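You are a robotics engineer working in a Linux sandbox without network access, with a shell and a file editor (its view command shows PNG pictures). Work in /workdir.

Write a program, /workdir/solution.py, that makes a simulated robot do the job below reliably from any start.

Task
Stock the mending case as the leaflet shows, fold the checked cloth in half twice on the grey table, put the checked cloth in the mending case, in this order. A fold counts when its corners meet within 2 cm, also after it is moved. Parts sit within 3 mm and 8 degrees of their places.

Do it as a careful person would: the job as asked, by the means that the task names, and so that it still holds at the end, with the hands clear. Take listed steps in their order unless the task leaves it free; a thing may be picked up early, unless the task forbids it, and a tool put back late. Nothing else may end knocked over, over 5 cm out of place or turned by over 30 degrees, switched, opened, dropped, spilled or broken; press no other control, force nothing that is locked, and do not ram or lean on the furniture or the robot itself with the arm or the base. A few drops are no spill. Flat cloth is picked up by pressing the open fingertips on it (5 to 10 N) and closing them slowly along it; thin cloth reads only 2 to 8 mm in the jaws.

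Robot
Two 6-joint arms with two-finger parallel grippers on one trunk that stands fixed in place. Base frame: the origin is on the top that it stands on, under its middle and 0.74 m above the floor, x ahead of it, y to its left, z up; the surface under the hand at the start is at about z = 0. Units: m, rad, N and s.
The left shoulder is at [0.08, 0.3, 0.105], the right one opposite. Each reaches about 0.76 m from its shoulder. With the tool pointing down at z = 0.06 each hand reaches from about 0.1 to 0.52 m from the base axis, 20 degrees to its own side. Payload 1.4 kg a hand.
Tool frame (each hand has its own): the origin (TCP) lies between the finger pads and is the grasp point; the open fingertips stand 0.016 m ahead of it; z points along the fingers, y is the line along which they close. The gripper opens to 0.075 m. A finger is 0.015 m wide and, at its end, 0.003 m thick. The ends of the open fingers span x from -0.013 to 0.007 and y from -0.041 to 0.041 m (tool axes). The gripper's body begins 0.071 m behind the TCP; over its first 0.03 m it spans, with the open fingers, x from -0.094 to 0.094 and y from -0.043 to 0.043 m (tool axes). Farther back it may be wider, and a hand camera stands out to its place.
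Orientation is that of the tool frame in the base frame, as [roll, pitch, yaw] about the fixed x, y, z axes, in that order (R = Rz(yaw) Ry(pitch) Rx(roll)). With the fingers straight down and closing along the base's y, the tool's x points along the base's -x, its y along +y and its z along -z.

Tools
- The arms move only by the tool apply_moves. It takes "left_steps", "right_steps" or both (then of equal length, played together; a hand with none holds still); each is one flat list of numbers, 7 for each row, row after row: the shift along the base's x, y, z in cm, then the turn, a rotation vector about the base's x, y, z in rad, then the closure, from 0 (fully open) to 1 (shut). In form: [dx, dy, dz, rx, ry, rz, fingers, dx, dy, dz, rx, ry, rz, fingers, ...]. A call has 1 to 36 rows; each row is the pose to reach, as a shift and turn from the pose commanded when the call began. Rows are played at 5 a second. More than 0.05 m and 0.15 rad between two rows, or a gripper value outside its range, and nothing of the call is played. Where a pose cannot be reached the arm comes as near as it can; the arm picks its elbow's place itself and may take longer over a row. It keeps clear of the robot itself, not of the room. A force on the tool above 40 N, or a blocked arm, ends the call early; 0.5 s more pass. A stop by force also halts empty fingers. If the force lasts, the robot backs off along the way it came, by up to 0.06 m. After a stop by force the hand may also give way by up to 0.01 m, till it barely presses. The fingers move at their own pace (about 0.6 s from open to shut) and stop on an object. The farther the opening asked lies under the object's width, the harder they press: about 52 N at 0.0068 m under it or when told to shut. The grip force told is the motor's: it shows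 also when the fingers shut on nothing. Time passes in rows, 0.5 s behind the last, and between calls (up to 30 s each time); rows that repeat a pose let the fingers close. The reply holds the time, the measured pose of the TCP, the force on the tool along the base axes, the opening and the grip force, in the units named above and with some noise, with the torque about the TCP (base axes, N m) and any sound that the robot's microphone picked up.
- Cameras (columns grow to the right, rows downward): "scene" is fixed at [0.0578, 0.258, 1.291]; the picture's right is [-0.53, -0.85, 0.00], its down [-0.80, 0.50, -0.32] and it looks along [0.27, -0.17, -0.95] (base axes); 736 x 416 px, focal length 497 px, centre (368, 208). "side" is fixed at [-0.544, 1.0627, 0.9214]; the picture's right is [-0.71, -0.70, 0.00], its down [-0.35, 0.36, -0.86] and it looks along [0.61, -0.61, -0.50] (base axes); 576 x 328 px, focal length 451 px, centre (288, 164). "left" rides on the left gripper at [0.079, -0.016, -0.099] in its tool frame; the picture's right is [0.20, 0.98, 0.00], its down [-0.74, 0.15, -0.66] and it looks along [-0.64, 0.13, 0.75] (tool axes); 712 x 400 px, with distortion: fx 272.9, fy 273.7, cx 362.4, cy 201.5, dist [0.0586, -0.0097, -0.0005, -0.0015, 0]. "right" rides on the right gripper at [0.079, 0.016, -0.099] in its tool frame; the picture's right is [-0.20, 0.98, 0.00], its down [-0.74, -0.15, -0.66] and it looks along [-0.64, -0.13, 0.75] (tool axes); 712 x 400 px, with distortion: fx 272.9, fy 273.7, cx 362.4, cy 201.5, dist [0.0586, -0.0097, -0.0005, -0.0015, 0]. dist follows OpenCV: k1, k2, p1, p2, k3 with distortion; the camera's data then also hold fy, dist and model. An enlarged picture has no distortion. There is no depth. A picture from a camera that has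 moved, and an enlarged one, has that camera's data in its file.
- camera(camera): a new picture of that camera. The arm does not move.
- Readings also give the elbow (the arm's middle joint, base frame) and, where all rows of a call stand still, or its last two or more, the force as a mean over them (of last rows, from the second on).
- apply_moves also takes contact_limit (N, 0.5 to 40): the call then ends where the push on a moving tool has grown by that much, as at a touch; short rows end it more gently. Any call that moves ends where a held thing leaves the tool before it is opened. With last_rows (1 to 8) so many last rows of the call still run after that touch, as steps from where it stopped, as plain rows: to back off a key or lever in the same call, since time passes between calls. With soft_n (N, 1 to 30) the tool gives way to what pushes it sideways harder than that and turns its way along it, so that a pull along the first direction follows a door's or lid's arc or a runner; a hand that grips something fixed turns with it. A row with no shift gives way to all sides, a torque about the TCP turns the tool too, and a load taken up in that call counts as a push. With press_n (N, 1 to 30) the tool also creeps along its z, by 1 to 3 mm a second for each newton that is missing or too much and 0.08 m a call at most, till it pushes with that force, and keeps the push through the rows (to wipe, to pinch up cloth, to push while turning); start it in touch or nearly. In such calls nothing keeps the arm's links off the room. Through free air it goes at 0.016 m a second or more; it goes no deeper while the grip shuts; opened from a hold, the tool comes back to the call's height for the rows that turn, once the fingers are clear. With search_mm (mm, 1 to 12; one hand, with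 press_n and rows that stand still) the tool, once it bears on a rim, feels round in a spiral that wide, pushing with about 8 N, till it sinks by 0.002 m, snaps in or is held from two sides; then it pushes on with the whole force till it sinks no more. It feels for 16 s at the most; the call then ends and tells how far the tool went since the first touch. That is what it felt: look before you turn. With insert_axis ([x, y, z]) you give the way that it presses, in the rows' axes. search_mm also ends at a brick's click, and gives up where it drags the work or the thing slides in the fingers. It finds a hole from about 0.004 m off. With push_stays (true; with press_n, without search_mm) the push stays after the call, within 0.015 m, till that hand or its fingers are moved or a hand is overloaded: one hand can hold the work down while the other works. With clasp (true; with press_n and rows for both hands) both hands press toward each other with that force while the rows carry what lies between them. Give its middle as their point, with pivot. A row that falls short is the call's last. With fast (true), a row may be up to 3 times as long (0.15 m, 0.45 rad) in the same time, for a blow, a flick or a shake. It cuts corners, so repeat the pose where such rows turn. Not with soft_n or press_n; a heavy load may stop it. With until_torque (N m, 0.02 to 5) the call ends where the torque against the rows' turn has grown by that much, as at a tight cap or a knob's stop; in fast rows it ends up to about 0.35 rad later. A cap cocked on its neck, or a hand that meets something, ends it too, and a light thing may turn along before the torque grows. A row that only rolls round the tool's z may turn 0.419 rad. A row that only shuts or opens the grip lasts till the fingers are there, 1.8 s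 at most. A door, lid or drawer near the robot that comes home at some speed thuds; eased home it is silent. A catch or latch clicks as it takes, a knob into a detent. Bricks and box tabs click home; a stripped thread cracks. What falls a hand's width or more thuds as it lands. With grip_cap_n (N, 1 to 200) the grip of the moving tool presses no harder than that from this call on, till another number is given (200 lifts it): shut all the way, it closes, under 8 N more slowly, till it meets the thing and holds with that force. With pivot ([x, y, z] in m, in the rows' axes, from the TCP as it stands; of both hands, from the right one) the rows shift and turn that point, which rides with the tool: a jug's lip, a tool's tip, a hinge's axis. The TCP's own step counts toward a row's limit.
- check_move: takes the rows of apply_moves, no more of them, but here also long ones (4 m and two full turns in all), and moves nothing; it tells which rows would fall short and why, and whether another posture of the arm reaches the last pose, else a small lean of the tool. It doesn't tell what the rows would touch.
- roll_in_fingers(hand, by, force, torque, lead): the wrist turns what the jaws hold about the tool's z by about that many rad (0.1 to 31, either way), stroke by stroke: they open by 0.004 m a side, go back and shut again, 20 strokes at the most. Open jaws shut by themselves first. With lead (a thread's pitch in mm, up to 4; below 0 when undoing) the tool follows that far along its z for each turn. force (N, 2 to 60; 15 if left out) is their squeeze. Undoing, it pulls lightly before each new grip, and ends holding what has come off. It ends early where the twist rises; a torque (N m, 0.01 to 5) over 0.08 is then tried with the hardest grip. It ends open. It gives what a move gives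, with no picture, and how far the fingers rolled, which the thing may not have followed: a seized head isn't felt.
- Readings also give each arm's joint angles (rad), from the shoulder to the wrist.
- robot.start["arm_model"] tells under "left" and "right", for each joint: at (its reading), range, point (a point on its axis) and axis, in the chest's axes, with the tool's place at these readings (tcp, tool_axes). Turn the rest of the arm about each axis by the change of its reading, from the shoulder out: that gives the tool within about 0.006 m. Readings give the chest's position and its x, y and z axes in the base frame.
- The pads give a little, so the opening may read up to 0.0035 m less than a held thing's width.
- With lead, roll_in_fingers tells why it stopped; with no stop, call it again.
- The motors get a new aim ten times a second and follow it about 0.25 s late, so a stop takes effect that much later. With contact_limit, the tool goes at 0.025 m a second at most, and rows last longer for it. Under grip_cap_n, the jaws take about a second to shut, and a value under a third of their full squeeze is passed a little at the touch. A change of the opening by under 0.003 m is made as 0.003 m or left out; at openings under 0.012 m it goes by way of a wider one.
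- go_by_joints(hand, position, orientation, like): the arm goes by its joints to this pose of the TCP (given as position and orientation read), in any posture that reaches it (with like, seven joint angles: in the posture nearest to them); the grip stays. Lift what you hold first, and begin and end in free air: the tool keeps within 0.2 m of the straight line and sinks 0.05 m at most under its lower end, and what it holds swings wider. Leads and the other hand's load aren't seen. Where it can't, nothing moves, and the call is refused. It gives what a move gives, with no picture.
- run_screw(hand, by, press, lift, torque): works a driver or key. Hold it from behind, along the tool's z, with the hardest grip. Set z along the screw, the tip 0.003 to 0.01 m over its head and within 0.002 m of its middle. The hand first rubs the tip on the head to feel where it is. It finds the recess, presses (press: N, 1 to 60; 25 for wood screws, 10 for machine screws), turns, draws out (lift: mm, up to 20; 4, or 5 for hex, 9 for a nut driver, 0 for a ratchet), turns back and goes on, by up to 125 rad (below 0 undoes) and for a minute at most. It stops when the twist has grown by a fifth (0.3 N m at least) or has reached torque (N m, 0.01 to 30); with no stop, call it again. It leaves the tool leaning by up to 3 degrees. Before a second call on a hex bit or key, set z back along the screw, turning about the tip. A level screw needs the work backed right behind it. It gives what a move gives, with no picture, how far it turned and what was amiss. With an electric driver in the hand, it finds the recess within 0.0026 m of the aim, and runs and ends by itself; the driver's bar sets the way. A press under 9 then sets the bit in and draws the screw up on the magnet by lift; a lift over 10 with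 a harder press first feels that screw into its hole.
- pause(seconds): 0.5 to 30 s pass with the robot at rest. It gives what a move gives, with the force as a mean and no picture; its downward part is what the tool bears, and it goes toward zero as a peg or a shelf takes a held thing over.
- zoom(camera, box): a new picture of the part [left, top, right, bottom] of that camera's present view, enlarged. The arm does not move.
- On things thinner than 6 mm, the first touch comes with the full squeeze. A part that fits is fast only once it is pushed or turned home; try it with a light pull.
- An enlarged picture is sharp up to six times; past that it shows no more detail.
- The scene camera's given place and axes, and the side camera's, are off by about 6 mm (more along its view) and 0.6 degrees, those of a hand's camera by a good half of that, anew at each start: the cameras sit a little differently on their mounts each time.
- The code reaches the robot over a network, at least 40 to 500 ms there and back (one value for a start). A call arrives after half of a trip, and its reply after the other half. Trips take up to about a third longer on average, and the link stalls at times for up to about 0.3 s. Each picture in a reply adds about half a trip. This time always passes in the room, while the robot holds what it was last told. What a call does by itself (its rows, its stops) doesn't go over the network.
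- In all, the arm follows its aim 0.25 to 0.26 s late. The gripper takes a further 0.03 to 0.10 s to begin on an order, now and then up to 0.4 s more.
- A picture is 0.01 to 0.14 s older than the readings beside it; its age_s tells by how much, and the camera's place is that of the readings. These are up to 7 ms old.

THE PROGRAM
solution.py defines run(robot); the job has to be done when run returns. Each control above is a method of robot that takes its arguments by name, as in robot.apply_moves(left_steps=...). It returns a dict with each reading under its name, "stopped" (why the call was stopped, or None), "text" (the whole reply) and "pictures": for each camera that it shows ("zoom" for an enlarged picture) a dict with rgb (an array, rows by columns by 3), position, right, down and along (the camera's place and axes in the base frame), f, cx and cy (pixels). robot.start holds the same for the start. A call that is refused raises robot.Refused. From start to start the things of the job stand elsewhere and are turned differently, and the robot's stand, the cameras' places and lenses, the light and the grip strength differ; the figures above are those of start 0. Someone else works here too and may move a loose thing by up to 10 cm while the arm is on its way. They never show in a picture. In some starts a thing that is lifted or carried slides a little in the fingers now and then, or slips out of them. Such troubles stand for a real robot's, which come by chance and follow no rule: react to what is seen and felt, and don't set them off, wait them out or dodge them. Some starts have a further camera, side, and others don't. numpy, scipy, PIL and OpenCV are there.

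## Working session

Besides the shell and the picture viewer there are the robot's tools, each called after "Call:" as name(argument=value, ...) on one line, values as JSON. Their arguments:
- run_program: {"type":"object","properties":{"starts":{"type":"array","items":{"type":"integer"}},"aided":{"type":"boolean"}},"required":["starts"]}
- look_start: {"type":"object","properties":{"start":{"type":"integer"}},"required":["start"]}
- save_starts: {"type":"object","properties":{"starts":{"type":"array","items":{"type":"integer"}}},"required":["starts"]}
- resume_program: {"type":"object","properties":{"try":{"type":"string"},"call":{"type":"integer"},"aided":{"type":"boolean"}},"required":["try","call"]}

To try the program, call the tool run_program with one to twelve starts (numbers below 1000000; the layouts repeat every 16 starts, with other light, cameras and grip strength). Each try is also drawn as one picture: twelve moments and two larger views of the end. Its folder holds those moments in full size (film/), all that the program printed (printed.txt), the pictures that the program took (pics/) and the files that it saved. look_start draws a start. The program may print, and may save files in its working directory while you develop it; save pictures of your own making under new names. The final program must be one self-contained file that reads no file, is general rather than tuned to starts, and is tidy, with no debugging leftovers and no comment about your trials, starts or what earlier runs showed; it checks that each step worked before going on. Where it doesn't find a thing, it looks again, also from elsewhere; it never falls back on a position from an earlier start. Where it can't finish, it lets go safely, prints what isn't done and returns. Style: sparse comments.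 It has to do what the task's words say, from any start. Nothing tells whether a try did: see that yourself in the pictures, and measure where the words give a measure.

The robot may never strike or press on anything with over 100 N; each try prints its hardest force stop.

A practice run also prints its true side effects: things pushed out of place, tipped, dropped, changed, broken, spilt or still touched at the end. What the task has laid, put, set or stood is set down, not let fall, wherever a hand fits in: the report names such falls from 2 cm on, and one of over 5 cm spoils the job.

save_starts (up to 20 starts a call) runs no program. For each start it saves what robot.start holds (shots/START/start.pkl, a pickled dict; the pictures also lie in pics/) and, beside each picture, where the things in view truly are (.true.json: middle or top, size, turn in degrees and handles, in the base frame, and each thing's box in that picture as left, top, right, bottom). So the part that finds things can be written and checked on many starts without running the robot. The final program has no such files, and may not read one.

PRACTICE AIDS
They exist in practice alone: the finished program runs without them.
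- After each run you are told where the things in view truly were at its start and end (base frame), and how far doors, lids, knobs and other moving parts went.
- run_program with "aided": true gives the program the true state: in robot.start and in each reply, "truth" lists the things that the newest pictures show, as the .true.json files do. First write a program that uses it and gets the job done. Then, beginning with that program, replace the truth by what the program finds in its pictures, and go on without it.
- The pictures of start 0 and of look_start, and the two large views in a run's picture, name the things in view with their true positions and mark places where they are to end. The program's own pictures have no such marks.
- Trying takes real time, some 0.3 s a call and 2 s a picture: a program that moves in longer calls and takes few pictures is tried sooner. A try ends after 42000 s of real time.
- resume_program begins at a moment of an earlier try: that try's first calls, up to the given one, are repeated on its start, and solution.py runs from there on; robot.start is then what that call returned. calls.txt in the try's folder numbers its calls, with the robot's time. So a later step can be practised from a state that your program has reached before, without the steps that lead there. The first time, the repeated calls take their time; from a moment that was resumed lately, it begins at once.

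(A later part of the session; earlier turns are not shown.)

Call:
run_program(starts=[0,2,6,9,13,29,45,61,77,93,109,125], aided=true)

```text
start 0: the program ran to its end; ended at 531 s after 273 calls; force stops 0; side effects: none; picture: runs/148_start0/film.png
truly, at the start (base frame, m): cotton spool middle [0.608, -0.289, 0.017], turned -85.0 degrees; cotton spool middle [0.57, -0.341, 0.017], turned -99.0 degrees; cotton spool middle [0.171, -0.197, 0.017], turned 55.0 degrees; cotton spool middle [0.337, -0.315, 0.017], turned 88.0 degrees; cotton spool middle [0.617, -0.213, 0.017], turned -111.0 degrees; pin pot middle [0.293, -0.381, 0.013], turned 149.0 degrees; thimble middle [0.333, -0.47, 0.011], turned -112.0 degrees; needle tube middle [0.398, -0.299, 0.031], turned 33.0 degrees; tape measure middle [0.475, -0.467, 0.008], turned -158.0 degrees; checked cloth middle [0.386, 0.232, 0.001], its own corners [[0.227, 0.417, 0.002], [0.205, 0.084, 0.001], [0.536, 0.055, 0.001], [0.559, 0.388, 0.001]], 100% lying open; grey table top [0.348, 0.08, 0.0], turned -90.0 degrees; mending case top [0.441, -0.142, 0.005], turned -90.0 degrees; mending case middle [0.398, -0.142, 0.017], turned -90.0 degrees; mending kit leaflet middle [0.647, 0.203, 0.143], turned -90.0 degrees
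truly, at the end (base frame, m): cotton spool middle [0.608, -0.289, 0.017], turned -85.0 degrees; cotton spool middle [0.57, -0.341, 0.017], turned -99.0 degrees; cotton spool middle [0.171, -0.197, 0.017], turned 55.0 degrees; cotton spool middle [0.337, -0.315, 0.017], turned 88.0 degrees; cotton spool middle [0.617, -0.213, 0.017], turned -111.0 degrees; pin pot middle [0.293, -0.381, 0.013], turned 149.0 degrees; needle tube middle [0.398, -0.299, 0.031], turned 33.0 degrees; tape measure middle [0.475, -0.467, 0.008], turned -158.0 degrees; checked cloth middle [0.317, 0.161, 0.007], its own corners [[0.235, 0.101, 0.012], [0.241, 0.091, 0.001], [0.234, 0.089, 0.002], [0.232, 0.083, 0.014]], 28% lying open; grey table top [0.348, 0.08, 0.0], turned -90.0 degrees; mending case top [0.441, -0.142, 0.005], turned -90.0 degrees; mending case middle [0.398, -0.142, 0.017], turned -90.0 degrees

start 2: the program ran to its end; ended at 338 s after 234 calls; force stops 0; side effects: none; picture: runs/148_start2/film.png
truly, at the start (base frame, m): cotton spool middle [0.306, -0.59, 0.017], turned 42.0 degrees; cotton spool middle [0.118, -0.582, 0.017], turned -128.0 degrees; cotton spool middle [0.396, -0.587, 0.017], turned -150.0 degrees; cotton spool middle [-0.015, -0.398, 0.017], turned 23.0 degrees; cotton spool middle [0.114, -0.524, 0.017], turned 66.0 degrees; pin pot middle [0.403, -0.642, 0.013], turned 72.0 degrees; thimble middle [0.24, -0.616, 0.011], turned 137.0 degrees; needle tube middle [0.537, -0.478, 0.031], turned -17.0 degrees; tape measure middle [0.127, -0.659, 0.008], turned 171.0 degrees; checked cloth middle [0.277, -0.04, 0.001], its own corners [[0.059, 0.07, 0.002], [0.166, -0.246, 0.001], [0.483, -0.146, 0.001], [0.377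, 0.17, 0.001]], 100% lying open; grey table top [0.298, -0.17, 0.0], turned -90.0 degrees; mending case top [0.391, -0.392, 0.005], turned -90.0 degrees; mending case middle [0.348, -0.392, 0.017], turned -90.0 degrees; mending kit leaflet middle [0.613, -0.023, 0.143], turned -88.0 degrees
truly, at the end (base frame, m): cotton spool middle [0.306, -0.59, 0.017], turned 42.0 degrees; cotton spool middle [0.118, -0.582, 0.017], turned -128.0 degrees; cotton spool middle [0.396, -0.587, 0.017], turned -150.0 degrees; cotton spool middle [-0.015, -0.398, 0.017], turned 23.0 degrees; cotton spool middle [0.114, -0.524, 0.017], turned 66.0 degrees; pin pot middle [0.403, -0.642, 0.013], turned 72.0 degrees; thimble middle [0.24, -0.616, 0.011], turned 137.0 degrees; needle tube middle [0.537, -0.478, 0.031], turned -17.0 degrees; tape measure middle [0.127, -0.659, 0.008], turned 171.0 degrees; checked cloth middle [0.308, 0.019, 0.007], its own corners [[0.264, -0.057, 0.012], [0.226, -0.063, 0.001], [0.223, -0.065, 0.003], [0.234, -0.057, 0.016]], 28% lying open; grey table top [0.298, -0.17, 0.0], turned -90.0 degrees; mending case top [0.391, -0.392, 0.005], turned -90.0 degrees; mending case middle [0.348, -0.392, 0.017], turned -90.0 degrees; mending kit leaflet middle [0.613, -0.023, 0.143], turned -88.0 degrees

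start 6: the program ran to its end; ended at 513 s after 352 calls; force stops 0; side effects: none; picture: runs/148_start6/film.png
truly, at the start (base frame, m): cotton spool middle [0.381, -0.362, 0.017], turned -148.0 degrees; cotton spool middle [0.199, -0.219, 0.017], turned 176.0 degrees; cotton spool middle [0.358, -0.48, 0.017], turned -150.0 degrees; cotton spool middle [0.137, -0.377, 0.017], turned 28.0 degrees; cotton spool middle [0.444, -0.449, 0.017], turned 179.0 degrees; pin pot middle [0.237, -0.303, 0.013], turned 19.0 degrees; thimble middle [0.129, -0.243, 0.011], turned -41.0 degrees; needle tube middle [0.496, -0.3, 0.031], turned -67.0 degrees; tape measure middle [0.555, -0.318, 0.008], turned -37.0 degrees; checked cloth middle [0.4, 0.235, 0.001], its own corners [[0.222, 0.401, 0.002], [0.237, 0.067, 0.001], [0.569, 0.076, 0.001], [0.554, 0.409, 0.001]], 100% lying open; grey table top [0.348, 0.08, 0.0], turned -90.0 degrees; mending case top [0.441, -0.142, 0.005], turned -90.0 degrees; mending case middle [0.398, -0.142, 0.017], turned -90.0 degrees; mending kit leaflet middle [0.666, 0.253, 0.143], turned -89.0 degrees
truly, at the end (base frame, m): cotton spool middle [0.381, -0.362, 0.017], turned -148.0 degrees; cotton spool middle [0.199, -0.219, 0.017], turned 176.0 degrees; cotton spool middle [0.358, -0.48, 0.017], turned -150.0 degrees; cotton spool middle [0.137, -0.377, 0.017], turned 28.0 degrees; pin pot middle [0.237, -0.303, 0.013], turned 19.0 degrees; thimble middle [0.129, -0.243, 0.011], turned -41.0 degrees; needle tube middle [0.496, -0.3, 0.031], turned -67.0 degrees; tape measure middle [0.555, -0.318, 0.008], turned -37.0 degrees; checked cloth middle [0.301, 0.161, 0.005], its own corners [[0.216, 0.097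, 0.011], [0.21, 0.096, 0.001], [0.201, 0.103, 0.001], [0.215, 0.093, 0.012]], 28% lying open; grey table top [0.348, 0.08, 0.0], turned -90.0 degrees; mending case top [0.441, -0.142, 0.005], turned -90.0 degrees; mending case middle [0.398, -0.142, 0.017], turned -90.0 degrees

start 9: the program ran to its end; ended at 401 s after 234 calls; force stops 0; side effects: none; picture: runs/148_start9/film.png
truly, at the start (base frame, m): cotton spool middle [0.367, -0.557, 0.017], turned -92.0 degrees; cotton spool middle [0.422, -0.606, 0.017], turned 103.0 degrees; cotton spool middle [0.454, -0.67, 0.017], turned 170.0 degrees; cotton spool middle [0.14, -0.508, 0.017], turned 2.0 degrees; cotton spool middle [0.188, -0.489, 0.017], turned 12.0 degrees; pin pot middle [0.661, -0.443, 0.013], turned 84.0 degrees; thimble middle [0.395, -0.515, 0.011], turned 91.0 degrees; needle tube middle [0.45, -0.559, 0.031], turned -173.0 degrees; tape measure middle [0.298, -0.525, 0.008], turned -175.0 degrees; checked cloth middle [0.336, 0.042, 0.001], its own corners [[0.105, 0.118, 0.002], [0.256, -0.179, 0.001], [0.555, -0.034, 0.001], [0.404, 0.264, 0.001]], 100% lying open; grey table top [0.348, -0.12, 0.0], turned -90.0 degrees; mending case top [0.441, -0.342, 0.005], turned -90.0 degrees; mending kit leaflet middle [0.66, 0.069, 0.143], turned -92.0 degrees; mending case middle [0.398, -0.342, 0.017], turned -90.0 degrees
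truly, at the end (base frame, m): cotton spool middle [0.367, -0.557, 0.017], turned -92.0 degrees; cotton spool middle [0.422, -0.606, 0.017], turned 103.0 degrees; cotton spool middle [0.454, -0.67, 0.017], turned 170.0 degrees; cotton spool middle [0.14, -0.508, 0.017], turned 2.0 degrees; cotton spool middle [0.188, -0.489, 0.017], turned 12.0 degrees; pin pot middle [0.661, -0.443, 0.013], turned 84.0 degrees; thimble middle [0.395, -0.515, 0.011], turned 91.0 degrees; needle tube middle [0.45, -0.559, 0.031], turned -173.0 degrees; tape measure middle [0.298, -0.525, 0.008], turned -175.0 degrees; checked cloth middle [0.288, 0.061, 0.004], its own corners [[0.187, 0.025, 0.013], [0.186, 0.026, 0.001], [0.177, 0.027, 0.002], [0.178, 0.026, 0.014]], 28% lying open; grey table top [0.348, -0.12, 0.0], turned -90.0 degrees; mending case top [0.441, -0.342, 0.005], turned -90.0 degrees; mending case middle [0.398, -0.342, 0.017], turned -90.0 degrees; mending kit leaflet middle [0.66, 0.069, 0.143], turned -92.0 degrees

start 13: the program ran to its end; ended at 377 s after 243 calls; force stops 0; side effects: none; picture: runs/148_start13/film.png
truly, at the start (base frame, m): cotton spool middle [0.056, -0.473, 0.017], turned -27.0 degrees; cotton spool middle [0.288, -0.62, 0.017], turned 107.0 degrees; cotton spool middle [0.468, -0.498, 0.017], turned 150.0 degrees; cotton spool middle [0.14, -0.47, 0.017], turned 128.0 degrees; cotton spool middle [0.198, -0.545, 0.017], turned -156.0 degrees; pin pot middle [0.396, -0.567, 0.013], turned 113.0 degrees; thimble middle [0.585, -0.343, 0.011], turned 150.0 degrees; needle tube middle [0.487, -0.581, 0.031], turned -117.0 degrees; tape measure middle [0.256, -0.475, 0.008], turned 70.0 degrees; checked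 cloth middle [0.334, 0.066, 0.001], its own corners [[0.168, 0.244, 0.002], [0.159, -0.089, 0.001], [0.491, -0.105, 0.001], [0.5, 0.229, 0.001]], 100% lying open; grey table top [0.298, -0.07, 0.0], turned -90.0 degrees; mending case top [0.391, -0.292, 0.005], turned -90.0 degrees; mending kit leaflet middle [0.613, 0.055, 0.143], turned -87.0 degrees
truly, at the end (base frame, m): cotton spool middle [0.056, -0.473, 0.017], turned -27.0 degrees; cotton spool middle [0.288, -0.62, 0.017], turned 107.0 degrees; cotton spool middle [0.468, -0.498, 0.017], turned 150.0 degrees; cotton spool middle [0.198, -0.545, 0.017], turned -156.0 degrees; pin pot middle [0.396, -0.567, 0.013], turned 113.0 degrees; thimble middle [0.585, -0.343, 0.011], turned 150.0 degrees; needle tube middle [0.487, -0.581, 0.031], turned -117.0 degrees; tape measure middle [0.256, -0.475, 0.008], turned 70.0 degrees; checked cloth middle [0.317, 0.101, 0.005], its own corners [[0.236, 0.03, 0.015], [0.229, 0.034, 0.001], [0.226, 0.031, 0.002], [0.223, 0.042, 0.008]], 27% lying open; grey table top [0.298, -0.07, 0.0], turned -90.0 degrees; mending case top [0.391, -0.292, 0.005], turned -90.0 degrees; mending case middle [0.348, -0.292, 0.017], turned -90.0 degrees; mending kit leaflet middle [0.613, 0.055, 0.143], turned -87.0 degrees

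start 29: the program ran to its end; ended at 359 s after 237 calls; force stops 0; side effects: none; picture: runs/148_start29/film.png
truly, at the start (base frame, m): cotton spool middle [0.056, -0.473, 0.017], turned -27.0 degrees; cotton spool middle [0.288, -0.62, 0.017], turned 107.0 degrees; cotton spool middle [0.468, -0.498, 0.017], turned 150.0 degrees; cotton spool middle [0.14, -0.47, 0.017], turned 128.0 degrees; cotton spool middle [0.198, -0.545, 0.017], turned -156.0 degrees; pin pot middle [0.396, -0.567, 0.013], turned 113.0 degrees; thimble middle [0.585, -0.343, 0.011], turned 150.0 degrees; needle tube middle [0.487, -0.581, 0.031], turned -117.0 degrees; tape measure middle [0.256, -0.475, 0.008], turned 70.0 degrees; checked cloth middle [0.334, 0.066, 0.001], its own corners [[0.168, 0.244, 0.002], [0.159, -0.089, 0.001], [0.491, -0.105, 0.001], [0.5, 0.229, 0.001]], 100% lying open; grey table top [0.298, -0.07, 0.0], turned -90.0 degrees; mending case top [0.391, -0.292, 0.005], turned -90.0 degrees; mending kit leaflet middle [0.613, 0.055, 0.143], turned -87.0 degrees
truly, at the end (base frame, m): cotton spool middle [0.056, -0.473, 0.017], turned -27.0 degrees; cotton spool middle [0.288, -0.62, 0.017], turned 107.0 degrees; cotton spool middle [0.468, -0.498, 0.017], turned 150.0 degrees; cotton spool middle [0.14, -0.47, 0.017], turned 128.0 degrees; cotton spool middle [0.198, -0.545, 0.017], turned -156.0 degrees; pin pot middle [0.396, -0.567, 0.013], turned 113.0 degrees; thimble middle [0.585, -0.343, 0.011], turned 150.0 degrees; needle tube middle [0.487, -0.581, 0.031], turned -117.0 degrees; tape measure middle [0.256, -0.475, 0.008], turned 70.0 degrees; checked cloth middle [0.27, 0.082, 0.004], its own corners [[0.169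, 0.039, 0.012], [0.171, 0.044, 0.001], [0.162, 0.046, 0.003], [0.162, 0.041, 0.011]], 28% lying open; grey table top [0.298, -0.07, 0.0], turned -90.0 degrees; mending case top [0.391, -0.292, 0.005], turned -90.0 degrees; mending case middle [0.348, -0.292, 0.017], turned -90.0 degrees; mending kit leaflet middle [0.613, 0.055, 0.143], turned -87.0 degrees

start 45: the program ran to its end; ended at 364 s after 243 calls; force stops 0; side effects: none; picture: runs/148_start45/film.png
truly, at the start (base frame, m): cotton spool middle [0.056, -0.473, 0.017], turned -27.0 degrees; cotton spool middle [0.288, -0.62, 0.017], turned 107.0 degrees; cotton spool middle [0.468, -0.498, 0.017], turned 150.0 degrees; cotton spool middle [0.14, -0.47, 0.017], turned 128.0 degrees; cotton spool middle [0.198, -0.545, 0.017], turned -156.0 degrees; pin pot middle [0.396, -0.567, 0.013], turned 113.0 degrees; thimble middle [0.585, -0.343, 0.011], turned 150.0 degrees; needle tube middle [0.487, -0.581, 0.031], turned -117.0 degrees; tape measure middle [0.256, -0.475, 0.008], turned 70.0 degrees; checked cloth middle [0.334, 0.066, 0.001], its own corners [[0.168, 0.244, 0.002], [0.159, -0.089, 0.001], [0.491, -0.105, 0.001], [0.5, 0.229, 0.001]], 100% lying open; grey table top [0.298, -0.07, 0.0], turned -90.0 degrees; mending case top [0.391, -0.292, 0.005], turned -90.0 degrees; mending kit leaflet middle [0.613, 0.055, 0.143], turned -87.0 degrees
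truly, at the end (base frame, m): cotton spool middle [0.056, -0.473, 0.017], turned -27.0 degrees; cotton spool middle [0.288, -0.62, 0.017], turned 107.0 degrees; cotton spool middle [0.468, -0.498, 0.017], turned 150.0 degrees; pin pot middle [0.396, -0.567, 0.013], turned 113.0 degrees; thimble middle [0.585, -0.343, 0.011], turned 150.0 degrees; needle tube middle [0.487, -0.581, 0.031], turned -117.0 degrees; tape measure middle [0.256, -0.475, 0.008], turned 70.0 degrees; checked cloth middle [0.311, 0.098, 0.005], its own corners [[0.232, 0.018, 0.012], [0.224, 0.032, 0.001], [0.222, 0.033, 0.002], [0.221, 0.029, 0.01]], 27% lying open; grey table top [0.298, -0.07, 0.0], turned -90.0 degrees; mending case top [0.391, -0.292, 0.005], turned -90.0 degrees; mending case middle [0.348, -0.292, 0.017], turned -90.0 degrees; mending kit leaflet middle [0.613, 0.055, 0.143], turned -87.0 degrees

start 61: the program ran to its end; ended at 362 s after 240 calls; force stops 0; side effects: none; picture: runs/148_start61/film.png
truly, at the start (base frame, m): cotton spool middle [0.056, -0.473, 0.017], turned -27.0 degrees; cotton spool middle [0.288, -0.62, 0.017], turned 107.0 degrees; cotton spool middle [0.468, -0.498, 0.017], turned 150.0 degrees; cotton spool middle [0.14, -0.47, 0.017], turned 128.0 degrees; cotton spool middle [0.198, -0.545, 0.017], turned -156.0 degrees; pin pot middle [0.396, -0.567, 0.013], turned 113.0 degrees; thimble middle [0.585, -0.343, 0.011], turned 150.0 degrees; needle tube middle [0.487, -0.581, 0.031], turned -117.0 degrees; tape measure middle [0.256, -0.475, 0.008], turned 70.0 degrees; checked cloth middle [0.334, 0.066, 0.001], its own corners [[0.168, 0.244, 0.002], [0.159, -0.089, 0.001], [0.491, -0.105, 0.001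], [0.5, 0.229, 0.001]], 100% lying open; grey table top [0.298, -0.07, 0.0], turned -90.0 degrees; mending case top [0.391, -0.292, 0.005], turned -90.0 degrees; mending kit leaflet middle [0.613, 0.055, 0.143], turned -87.0 degrees
truly, at the end (base frame, m): cotton spool middle [0.056, -0.473, 0.017], turned -27.0 degrees; cotton spool middle [0.288, -0.62, 0.017], turned 107.0 degrees; cotton spool middle [0.468, -0.498, 0.017], turned 150.0 degrees; cotton spool middle [0.14, -0.47, 0.017], turned 128.0 degrees; cotton spool middle [0.198, -0.545, 0.017], turned -156.0 degrees; pin pot middle [0.396, -0.567, 0.013], turned 113.0 degrees; thimble middle [0.585, -0.343, 0.011], turned 150.0 degrees; needle tube middle [0.487, -0.581, 0.031], turned -117.0 degrees; tape measure middle [0.256, -0.475, 0.008], turned 70.0 degrees; checked cloth middle [0.309, 0.081, 0.004], its own corners [[0.21, 0.037, 0.011], [0.209, 0.039, 0.001], [0.201, 0.042, 0.002], [0.197, 0.046, 0.011]], 28% lying open; grey table top [0.298, -0.07, 0.0], turned -90.0 degrees; mending case top [0.391, -0.292, 0.005], turned -90.0 degrees; mending case middle [0.348, -0.292, 0.017], turned -90.0 degrees; mending kit leaflet middle [0.613, 0.055, 0.143], turned -87.0 degrees

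start 77: the program ran to its end; ended at 341 s after 239 calls; force stops 0; side effects: none; picture: runs/148_start77/film.png
truly, at the start (base frame, m): cotton spool middle [0.056, -0.473, 0.017], turned -27.0 degrees; cotton spool middle [0.288, -0.62, 0.017], turned 107.0 degrees; cotton spool middle [0.468, -0.498, 0.017], turned 150.0 degrees; cotton spool middle [0.14, -0.47, 0.017], turned 128.0 degrees; cotton spool middle [0.198, -0.545, 0.017], turned -156.0 degrees; pin pot middle [0.396, -0.567, 0.013], turned 113.0 degrees; thimble middle [0.585, -0.343, 0.011], turned 150.0 degrees; needle tube middle [0.487, -0.581, 0.031], turned -117.0 degrees; tape measure middle [0.256, -0.475, 0.008], turned 70.0 degrees; checked cloth middle [0.334, 0.066, 0.001], its own corners [[0.168, 0.244, 0.002], [0.159, -0.089, 0.001], [0.491, -0.105, 0.001], [0.5, 0.229, 0.001]], 100% lying open; grey table top [0.298, -0.07, 0.0], turned -90.0 degrees; mending case top [0.391, -0.292, 0.005], turned -90.0 degrees; mending kit leaflet middle [0.613, 0.055, 0.143], turned -87.0 degrees
truly, at the end (base frame, m): cotton spool middle [0.056, -0.473, 0.017], turned -27.0 degrees; cotton spool middle [0.288, -0.62, 0.017], turned 107.0 degrees; cotton spool middle [0.468, -0.498, 0.017], turned 150.0 degrees; cotton spool middle [0.198, -0.545, 0.017], turned -156.0 degrees; pin pot middle [0.396, -0.567, 0.013], turned 113.0 degrees; thimble middle [0.585, -0.343, 0.011], turned 150.0 degrees; needle tube middle [0.487, -0.581, 0.031], turned -117.0 degrees; tape measure middle [0.256, -0.475, 0.008], turned 70.0 degrees; checked cloth middle [0.281, 0.066, 0.005], its own corners [[0.172, 0.049, 0.011], [0.177, 0.054, 0.001], [0.169, 0.052, 0.001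], [0.17, 0.05, 0.01]], 28% lying open; grey table top [0.298, -0.07, 0.0], turned -90.0 degrees; mending case top [0.391, -0.292, 0.005], turned -90.0 degrees; mending case middle [0.348, -0.292, 0.017], turned -90.0 degrees; mending kit leaflet middle [0.613, 0.055, 0.143], turned -87.0 degrees

start 93: the program ran to its end; ended at 354 s after 243 calls; force stops 0; side effects: none; picture: runs/148_start93/film.png
truly, at the start (base frame, m): cotton spool middle [0.056, -0.473, 0.017], turned -27.0 degrees; cotton spool middle [0.288, -0.62, 0.017], turned 107.0 degrees; cotton spool middle [0.468, -0.498, 0.017], turned 150.0 degrees; cotton spool middle [0.14, -0.47, 0.017], turned 128.0 degrees; cotton spool middle [0.198, -0.545, 0.017], turned -156.0 degrees; pin pot middle [0.396, -0.567, 0.013], turned 113.0 degrees; thimble middle [0.585, -0.343, 0.011], turned 150.0 degrees; needle tube middle [0.487, -0.581, 0.031], turned -117.0 degrees; tape measure middle [0.256, -0.475, 0.008], turned 70.0 degrees; checked cloth middle [0.334, 0.066, 0.001], its own corners [[0.168, 0.244, 0.002], [0.159, -0.089, 0.001], [0.491, -0.105, 0.001], [0.5, 0.229, 0.001]], 100% lying open; grey table top [0.298, -0.07, 0.0], turned -90.0 degrees; mending case top [0.391, -0.292, 0.005], turned -90.0 degrees; mending kit leaflet middle [0.613, 0.055, 0.143], turned -87.0 degrees
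truly, at the end (base frame, m): cotton spool middle [0.056, -0.473, 0.017], turned -27.0 degrees; cotton spool middle [0.288, -0.62, 0.017], turned 107.0 degrees; cotton spool middle [0.468, -0.498, 0.017], turned 150.0 degrees; cotton spool middle [0.14, -0.47, 0.017], turned 128.0 degrees; cotton spool middle [0.198, -0.545, 0.017], turned -156.0 degrees; pin pot middle [0.396, -0.567, 0.013], turned 113.0 degrees; thimble middle [0.585, -0.343, 0.011], turned 150.0 degrees; needle tube middle [0.487, -0.581, 0.031], turned -117.0 degrees; tape measure middle [0.256, -0.475, 0.008], turned 70.0 degrees; checked cloth middle [0.305, 0.074, 0.005], its own corners [[0.221, 0.015, 0.02], [0.209, 0.02, 0.001], [0.204, 0.014, 0.001], [0.221, 0.021, 0.017]], 28% lying open; grey table top [0.298, -0.07, 0.0], turned -90.0 degrees; mending case top [0.391, -0.292, 0.005], turned -90.0 degrees; mending case middle [0.348, -0.292, 0.017], turned -90.0 degrees; mending kit leaflet middle [0.613, 0.055, 0.143], turned -87.0 degrees

start 109: the program ran to its end; ended at 343 s after 239 calls; force stops 0; side effects: none; picture: runs/148_start109/film.png
truly, at the start (base frame, m): cotton spool middle [0.056, -0.473, 0.017], turned -27.0 degrees; cotton spool middle [0.288, -0.62, 0.017], turned 107.0 degrees; cotton spool middle [0.468, -0.498, 0.017], turned 150.0 degrees; cotton spool middle [0.14, -0.47, 0.017], turned 128.0 degrees; cotton spool middle [0.198, -0.545, 0.017], turned -156.0 degrees; pin pot middle [0.396, -0.567, 0.013], turned 113.0 degrees; thimble middle [0.585, -0.343, 0.011], turned 150.0 degrees; needle tube middle [0.487, -0.581, 0.031], turned -117.0 degrees; tape measure middle [0.256, -0.475, 0.008], turned 70.0 degrees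; checked cloth middle [0.334, 0.066, 0.001], its own corners [[0.168, 0.244, 0.002], [0.159, -0.089, 0.001], [0.491, -0.105, 0.001], [0.5, 0.229, 0.001]], 100% lying open; grey table top [0.298, -0.07, 0.0], turned -90.0 degrees; mending case top [0.391, -0.292, 0.005], turned -90.0 degrees; mending kit leaflet middle [0.613, 0.055, 0.143], turned -87.0 degrees
truly, at the end (base frame, m): cotton spool middle [0.056, -0.473, 0.017], turned -27.0 degrees; cotton spool middle [0.288, -0.62, 0.017], turned 107.0 degrees; cotton spool middle [0.468, -0.498, 0.017], turned 150.0 degrees; cotton spool middle [0.14, -0.47, 0.017], turned 128.0 degrees; cotton spool middle [0.198, -0.545, 0.017], turned -156.0 degrees; pin pot middle [0.396, -0.567, 0.013], turned 113.0 degrees; thimble middle [0.585, -0.343, 0.011], turned 150.0 degrees; needle tube middle [0.487, -0.581, 0.031], turned -117.0 degrees; tape measure middle [0.256, -0.475, 0.008], turned 70.0 degrees; checked cloth middle [0.289, 0.089, 0.006], its own corners [[0.187, 0.047, 0.013], [0.191, 0.05, 0.001], [0.182, 0.05, 0.002], [0.185, 0.047, 0.012]], 26% lying open; grey table top [0.298, -0.07, 0.0], turned -90.0 degrees; mending case top [0.391, -0.292, 0.005], turned -90.0 degrees; mending case middle [0.348, -0.292, 0.017], turned -90.0 degrees; mending kit leaflet middle [0.613, 0.055, 0.143], turned -87.0 degrees

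start 125: the program ran to its end; ended at 332 s after 239 calls; force stops 0; side effects: none; picture: runs/148_start125/film.png
truly, at the start (base frame, m): cotton spool middle [0.056, -0.473, 0.017], turned -27.0 degrees; cotton spool middle [0.288, -0.62, 0.017], turned 107.0 degrees; cotton spool middle [0.468, -0.498, 0.017], turned 150.0 degrees; cotton spool middle [0.14, -0.47, 0.017], turned 128.0 degrees; cotton spool middle [0.198, -0.545, 0.017], turned -156.0 degrees; pin pot middle [0.396, -0.567, 0.013], turned 113.0 degrees; thimble middle [0.585, -0.343, 0.011], turned 150.0 degrees; needle tube middle [0.487, -0.581, 0.031], turned -117.0 degrees; tape measure middle [0.256, -0.475, 0.008], turned 70.0 degrees; checked cloth middle [0.334, 0.066, 0.001], its own corners [[0.168, 0.244, 0.002], [0.159, -0.089, 0.001], [0.491, -0.105, 0.001], [0.5, 0.229, 0.001]], 100% lying open; grey table top [0.298, -0.07, 0.0], turned -90.0 degrees; mending case top [0.391, -0.292, 0.005], turned -90.0 degrees; mending kit leaflet middle [0.613, 0.055, 0.143], turned -87.0 degrees; mending case middle [0.348, -0.292, 0.017], turned -90.0 degrees
truly, at the end (base frame, m): cotton spool middle [0.056, -0.473, 0.017], turned -27.0 degrees; cotton spool middle [0.288, -0.62, 0.017], turned 107.0 degrees; cotton spool middle [0.468, -0.498, 0.017], turned 150.0 degrees; cotton spool middle [0.14, -0.47, 0.017], turned 128.0 degrees; cotton spool middle [0.198, -0.545, 0.017], turned -156.0 degrees; pin pot middle [0.396, -0.567, 0.013], turned 113.0 degrees; thimble middle [0.585, -0.343, 0.011], turned 150.0 degrees; needle tube middle [0.487, -0.581, 0.031], turned -117.0 degrees; tape measure middle [0.256, -0.475, 0.008], turned 70.0 degrees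; checked cloth middle [0.288, 0.088, 0.005], its own corners [[0.185, 0.073, 0.009], [0.189, 0.047, 0.001], [0.175, 0.056, 0.001], [0.178, 0.064, 0.013]], 27% lying open; grey table top [0.298, -0.07, 0.0], turned -90.0 degrees; mending case top [0.391, -0.292, 0.005], turned -90.0 degrees; mending case middle [0.348, -0.292, 0.017], turned -90.0 degrees; mending kit leaflet middle [0.613, 0.055, 0.143], turned -87.0 degrees
```

```bash
cd /workdir; for r in runs/148*; do echo "== ${r#runs/148_} $(grep ' GAP' $r/log.txt | tail -1 | cut -d' ' -f5-) $(grep -m1 -o '03:.* max' $r/log.txt)"; grep -E ' (H|CRASH|TROUBLE) ' $r/log.txt | cut -d' ' -f5- | cut -c1-150; done
```

```text
== start0 3.4 2.9 03:5,-13 z1,5 12:-3,-5 z1,2 | max
@0,30 F4 t0.04 | 8,8,8 0,2 > 9,4,8 | -6,-5,13 0,-2 > -8,-3,11 | b -47,41 M19
@0,70 F4 t0.04 | 7,7,8 0,0 > 8,7,8 | -6,-6,11 0,0 > -6,-6,11 | b -1,0 M19
@55,30 F4 t0.04 | 8,7,8 0,-12 > -4,11,10 | -6,-6,11 0,2 > -5,-7,12 | b 2,1 M18
== start109 2.7 2.5 03:1,-11 z1,2 12:4,-3 z1,1 | max
@0,30 F4 t0.04 | 6,-6,12 -1,-2 > 4,-6,12 | 2,-6,10 0,-1 > 2,-5,10 | b -24,15 M15
@0,70 F4 t0.04 | 5,-6,12 0,0 > 5,-6,12 | 2,-5,10 0,0 > 2,-5,10 | b 0,0 M15
@55,30 F4 t0.04 | 5,-6,12 -1,-5 > 1,-3,12 | 2,-5,10 0,-4 > -1,-3,10 | b -66,40 M13
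== start125 3.0 3.0 03:7,-15 z1,1 12:2,-6 z1,2 | max
@0,30 F8 t0.015 | -2,16,8 0,2 > 1,17,8 | -3,5,13 0,0 > -2,6,12 | b -27,17 M20
@0,70 F4 t0.04 | -2,17,8 -1,-1 > -1,16,9 | -3,6,12 -2,-2 > -4,5,13 | b -3,2 M20
@55,30 F8 t0.015 | -2,16,9 -1,3 > 1,22,8 | -4,5,13 -1,-2 > -5,12,12 | b -63,46 M27
== start13 2.6 2.8 03:-3,-12 z1,3 12:-3,-5 z1,3 | max
@0,30 F4 t0.04 | 12,-2,14 0,-1 > 11,-4,14 | -6,9,8 0,2 > -4,11,7 | b -36,26 M22
@0,70 F4 t0.04 | 11,-1,14 -1,-1 > 10,-1,14 | -6,9,7 0,0 > -7,9,7 | b 0,0 M22
@55,30 F4 t0.04 | 10,-1,14 0,-1 > 9,-1,14 | -7,9,7 0,2 > -6,9,7 | b -3,3 M19
== start2 3.1 3.4 03:1,-12 z1,2 12:0,-5 z1,5 | max
@0,30 F8 t0.015 | 23,13,8 0,0 > 22,12,8 | 11,7,15 0,0 > 11,7,14 | b -5,2 M29
@0,70 F4 t0.04 | 22,13,8 0,0 > 22,13,8 | 10,8,14 0,0 > 10,7,14 | b 0,0 M29
@55,30 F8 t0.015 | 22,13,8 0,19 > 40,-6,10 | 10,7,14 0,2 > 11,4,14 | b -52,27 M43
== start29 2.0 2.7 03:3,-15 z1,1 12:-2,-8 z1,4 | max
@0,30 F8 t0.015 | 6,-4,10 0,-1 > 4,-5,10 | -2,-6,8 0,-2 > -4,-5,8 | b -35,29 M14
@0,70 F4 t0.04 | 5,-4,10 0,0 > 5,-4,10 | -3,-6,8 -1,-1 > -4,-5,8 | b -1,1 M14
@55,30 F8 t0.015 | 5,-4,10 0,-3 > 3,-6,10 | -4,-5,8 1,-1 > -4,-4,9 | b -63,42 M14
== start45 2.6 2.6 03:0,-13 z1,3 12:-2,-7 z1,2 | max
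@0,30 F4 t0.04 | 10,-8,9 -1,-6 > 5,-10,9 | -2,-4,7 0,-2 > -3,-3,7 | b -53,53 M15
@0,70 F4 t0.04 | 8,-8,9 0,0 > 8,-8,9 | -2,-4,7 0,0 > -2,-4,7 | b 0,0 M15
@55,30 F4 t0.04 | 8,-8,9 0,4 > 11,-13,10 | -2,-4,7 -1,0 > -2,-4,8 | b 3,-3 M21
== start6 2.7 2.7 03:0,-14 z1,2 12:-6,-6 z1,2 | max
@0,30 F4 t0.04 | 12,0,11 0,-1 > 11,-3,11 | 11,-4,11 0,-2 > 9,-7,11 | b -32,27 M20
@0,70 F4 t0.04 | 12,0,11 -1,-1 > 11,0,11 | 11,-5,11 0,0 > 11,-5,11 | b 0,0 M20
@55,30 F4 t0.04 | 11,0,11 0,1 > 11,0,10 | 11,-5,11 0,0 > 11,-5,11 | b 0,0 M20
== start61 2.7 2.7 03:-3,-12 z1,4 12:-2,-6 z1,3 | max
@0,30 F8 t0.015 | 7,-2,10 0,0 > 7,-2,10 | -9,2,10 0,0 > -9,1,10 | b -7,3 M16
@0,70 F4 t0.04 | 7,-2,10 1,1 > 8,-2,10 | -9,1,10 1,1 > -8,1,10 | b -5,2 M16
@55,30 F8 t0.015 | 8,-2,10 0,-3 > 5,-3,10 | -8,1,10 0,0 > -8,5,10 | b -64,42 M17
== start77 2.9 2.9 03:-8,-12 z1,8 12:1,-5 z1,2 | max
@0,30 F4 t0.04 | 6,-6,10 -1,-3 > 4,-6,9 | 1,-5,11 0,-1 > 0,-4,10 | b -29,19 M13
@0,70 F4 t0.04 | 5,-5,9 1,1 > 6,-6,9 | 1,-4,10 0,0 > 1,-5,10 | b -5,2 M14
@55,30 F4 t0.04 | 6,-6,9 -1,-6 > 0,-4,10 | 1,-5,10 0,-3 > -2,-3,9 | b -69,45 M12
== start9 2.0 2.6 03:3,-11 z1,1 12:3,-4 z1,2 | max
@0,30 F8 t0.015 | 7,1,12 -1,-1 > 6,1,12 | -2,-2,12 -1,-1 > -3,-1,12 | b -33,27 M15
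@0,70 F4 t0.04 | 6,2,12 0,0 > 6,1,12 | -3,-2,12 0,0 > -2,-3,12 | b -1,1 M15
@55,30 F8 t0.015 | 6,1,12 0,0 > 6,-1,12 | -2,-3,12 0,-1 > -3,-1,12 | b -63,41 M15
== start93 2.3 1.9 03:4,-11 z1,1 12:5,-3 z1,1 | max
@0,30 F8 t0.015 | 17,0,19 0,0 > 16,-1,19 | 13,8,14 0,0 > 13,7,14 | b -11,7 M27
@0,70 F4 t0.04 | 16,1,19 0,0 > 16,1,19 | 12,8,14 0,0 > 12,8,14 | b 0,0 M27
@55,30 F8 t0.015 | 16,1,19 -1,-2 > 14,-2,19 | 12,8,14 0,2 > 15,4,16 | b -58,27 M26
```

```bash
cd /workdir && python3 t71.py trial 148_start2:01235 148_start13:01235 148_start93:01235 148_start61:01235
```

```text
(no output)
```

View /workdir/v/a.png

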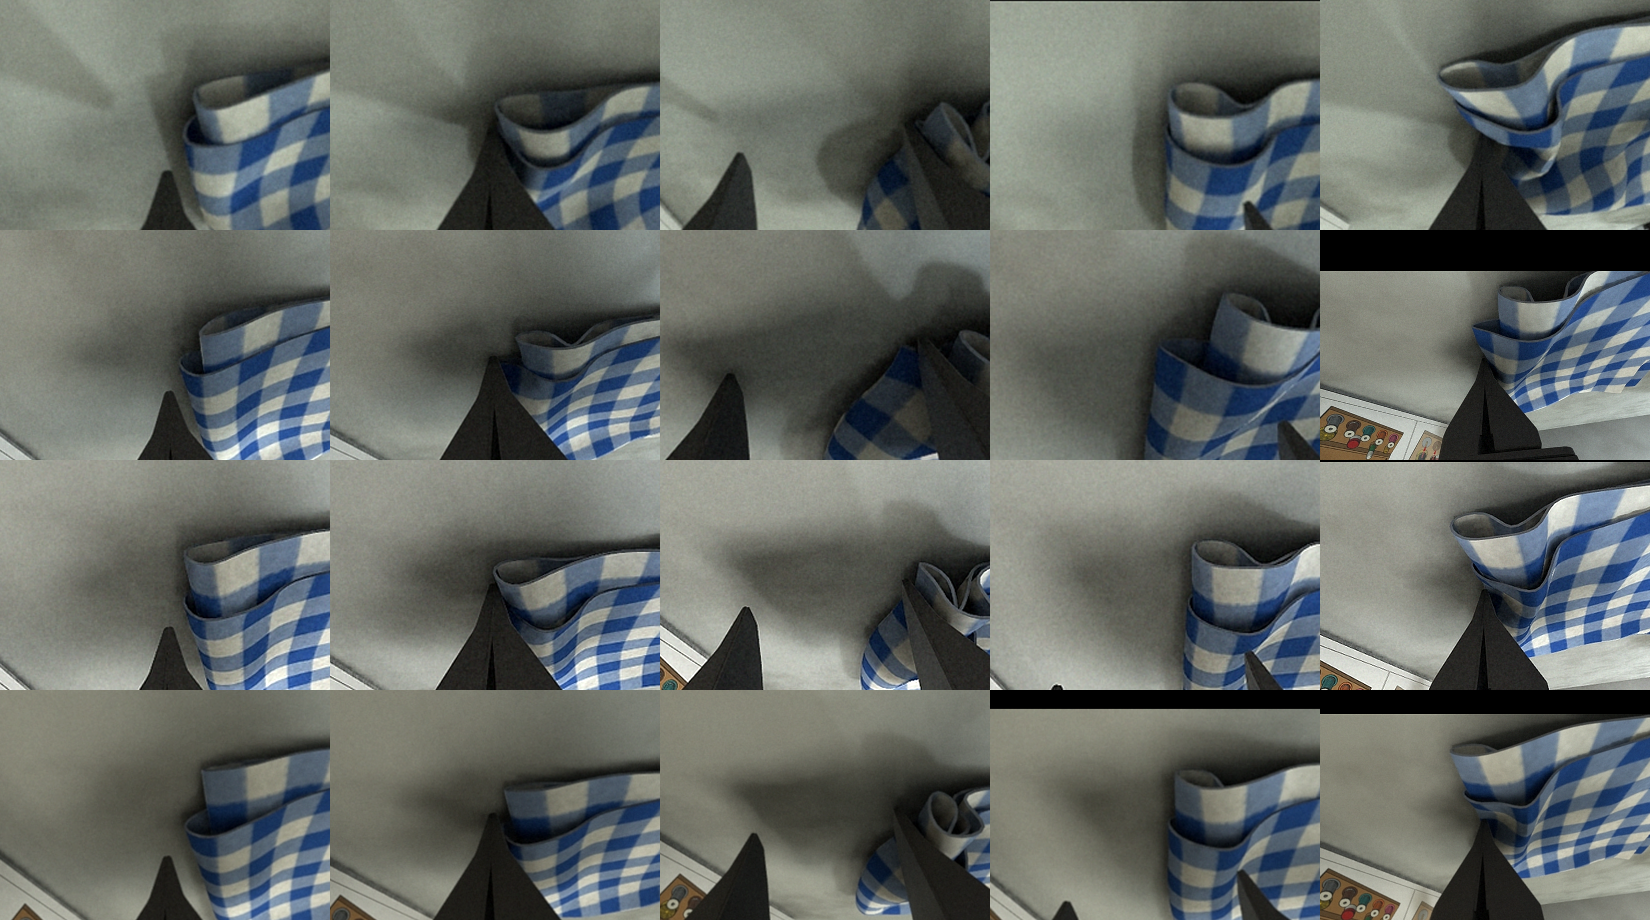

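```bash
cd /workdir
cat > x/c25.py <<'E'

def trial(f, arm, back, side, ang, g0, g1, force, step):
    rig=f.rig; f.survey(); view,K=f.see_corner(X-Y); u,v=K[:3,1],K[:3,0]; R=np.array([-u,v,Z]).T
    def loc():
        rig.call('camera', camera='scene'); return true_corners(rig)@R
    L=loc(); pin=place(K)+side*v+back*u; u=rot(-ang*Z)@u; v=rot(-ang*Z)@v
    def tool(gap,height,lean):
        turn=rot(-step/gap*np.cross(Z,u)); m=turn@hand_down(heading(v),lean)
        return at_tip(pin+(height+.006*abs(m[2,0]))*Z+gap/2*turn@u,m)
    lean=next(l for l in np.arange(0,.9,.04) if arm.reaches(np.array([tool(g0,h,l) for h in (-.015,.03)]),.08).all())
    def do(rows): arm.follow([arm.pressing(tool(*r,lean),sh*force) for *r,sh in rows],[r[0] for r in rows])
    ramp=[(.016,0),(.008,0),(.003,.3),(.003,.7),(.003,1),(.003,1)]
    arm.set_opening(g0); arm.travel(*arm.leaning([tool(g0,.05,lean)])); arm.settle(tool(g0,.024,lean)); arm.look()
    do([(g0,*r) for r in ramp]); A=loc(); arm.look()
    do([(g,.003,1) for g in np.linspace(g0,g1,6)[[1,2,3,4,5,5]]]); B=loc(); arm.look()
    rig.carry({arm:[shifted(arm.tool,h*Z) for h in (.006,.04)]},.008); E=loc(); arm.look()
    s=lambda v:','.join('%d'%round(x*1000) for x in v); rel=lambda P,i:(P[i]-P[[1,2]].mean(0))
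    dev('H',f'l{lean:.1f}', *[f'| {s(rel(L,i))} {s([(rel(P,i)-rel(L,i))[0] for P in (A,B)])} > {s(rel(E,i))}' for i in (0,3)], '| 12',s((E[1]-E[2])[:2]),'b',s((E-L)[2,:2]), 'M%.0f>%.0f'%tuple(norm(P[:,None]-P).max()*1000 for P in (L,E)))

def run(robot):
  try:
    n,rig=ready(robot); T.update(now=1); T.update(VAR.get(n,{})); dev('VAR',VAR.get(n)); virtual_parts(rig); f=Folder(rig)
    f.persist(f.fold_twice); rig.left.stand_aside(grid(np.linspace(.1, .55, 8), np.linspace(-.4, .2, 12), [0]))
    for t in T['trials']:
        try: trial(f, rig.right, *t)
        except Trouble as e: dev('H', str(e)[:60]); f.recover()
    f.survey()
  except Exception as e: dev('CRASH',repr(e),[(x.name,x.lineno) for x in traceback.extract_tb(e.__traceback__)])
E
cat > x/var.py <<'E'
_S=[0,2,6,9,13,29,45,61,77,93,109,125]
VAR={n:dict(half=.167, trials=[(.02,.002,.45,.052,.068,(8,13)[i%2],.0025)]*2) for i,n in enumerate(_S)}
E
python3 bx.py x/var.py x/c25.py && python3 -u mock.py 0 2 2>&1 | grep -v slide; grep ' H ' /tmp/mock/log.txt; grep -n "def at_tip" -A4 src/1_geometry.py;  grep -n "^FINGER\|^TIP" src/1_geometry.py
```

```text
2610 lines
== 0
== 2
129 289s  H l0.0 | -2,3,-2 -5,2 > -2,1,3 | -5,2,-3 3,4 > 3,5,4 | 12 -5,2 b -2,2 M10>11
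142 309s  H l0.0 | 6,3,1 -9,-9 > -2,0,4 | 4,-2,-4 -5,-3 > 5,-5,3 | 12 -7,1 b 5,7 M12>10
119:def at_tip(points, matrices):
120-    return backed(pose(points, matrices), TIP)
121-
122-
123-def swung(tool, turns):
104:TIP = .016
179:FINGER = np.array([[.007, -.066], [.007, TIP], [-.005, TIP], [-.049, -.027], [-.097, -.049],
```

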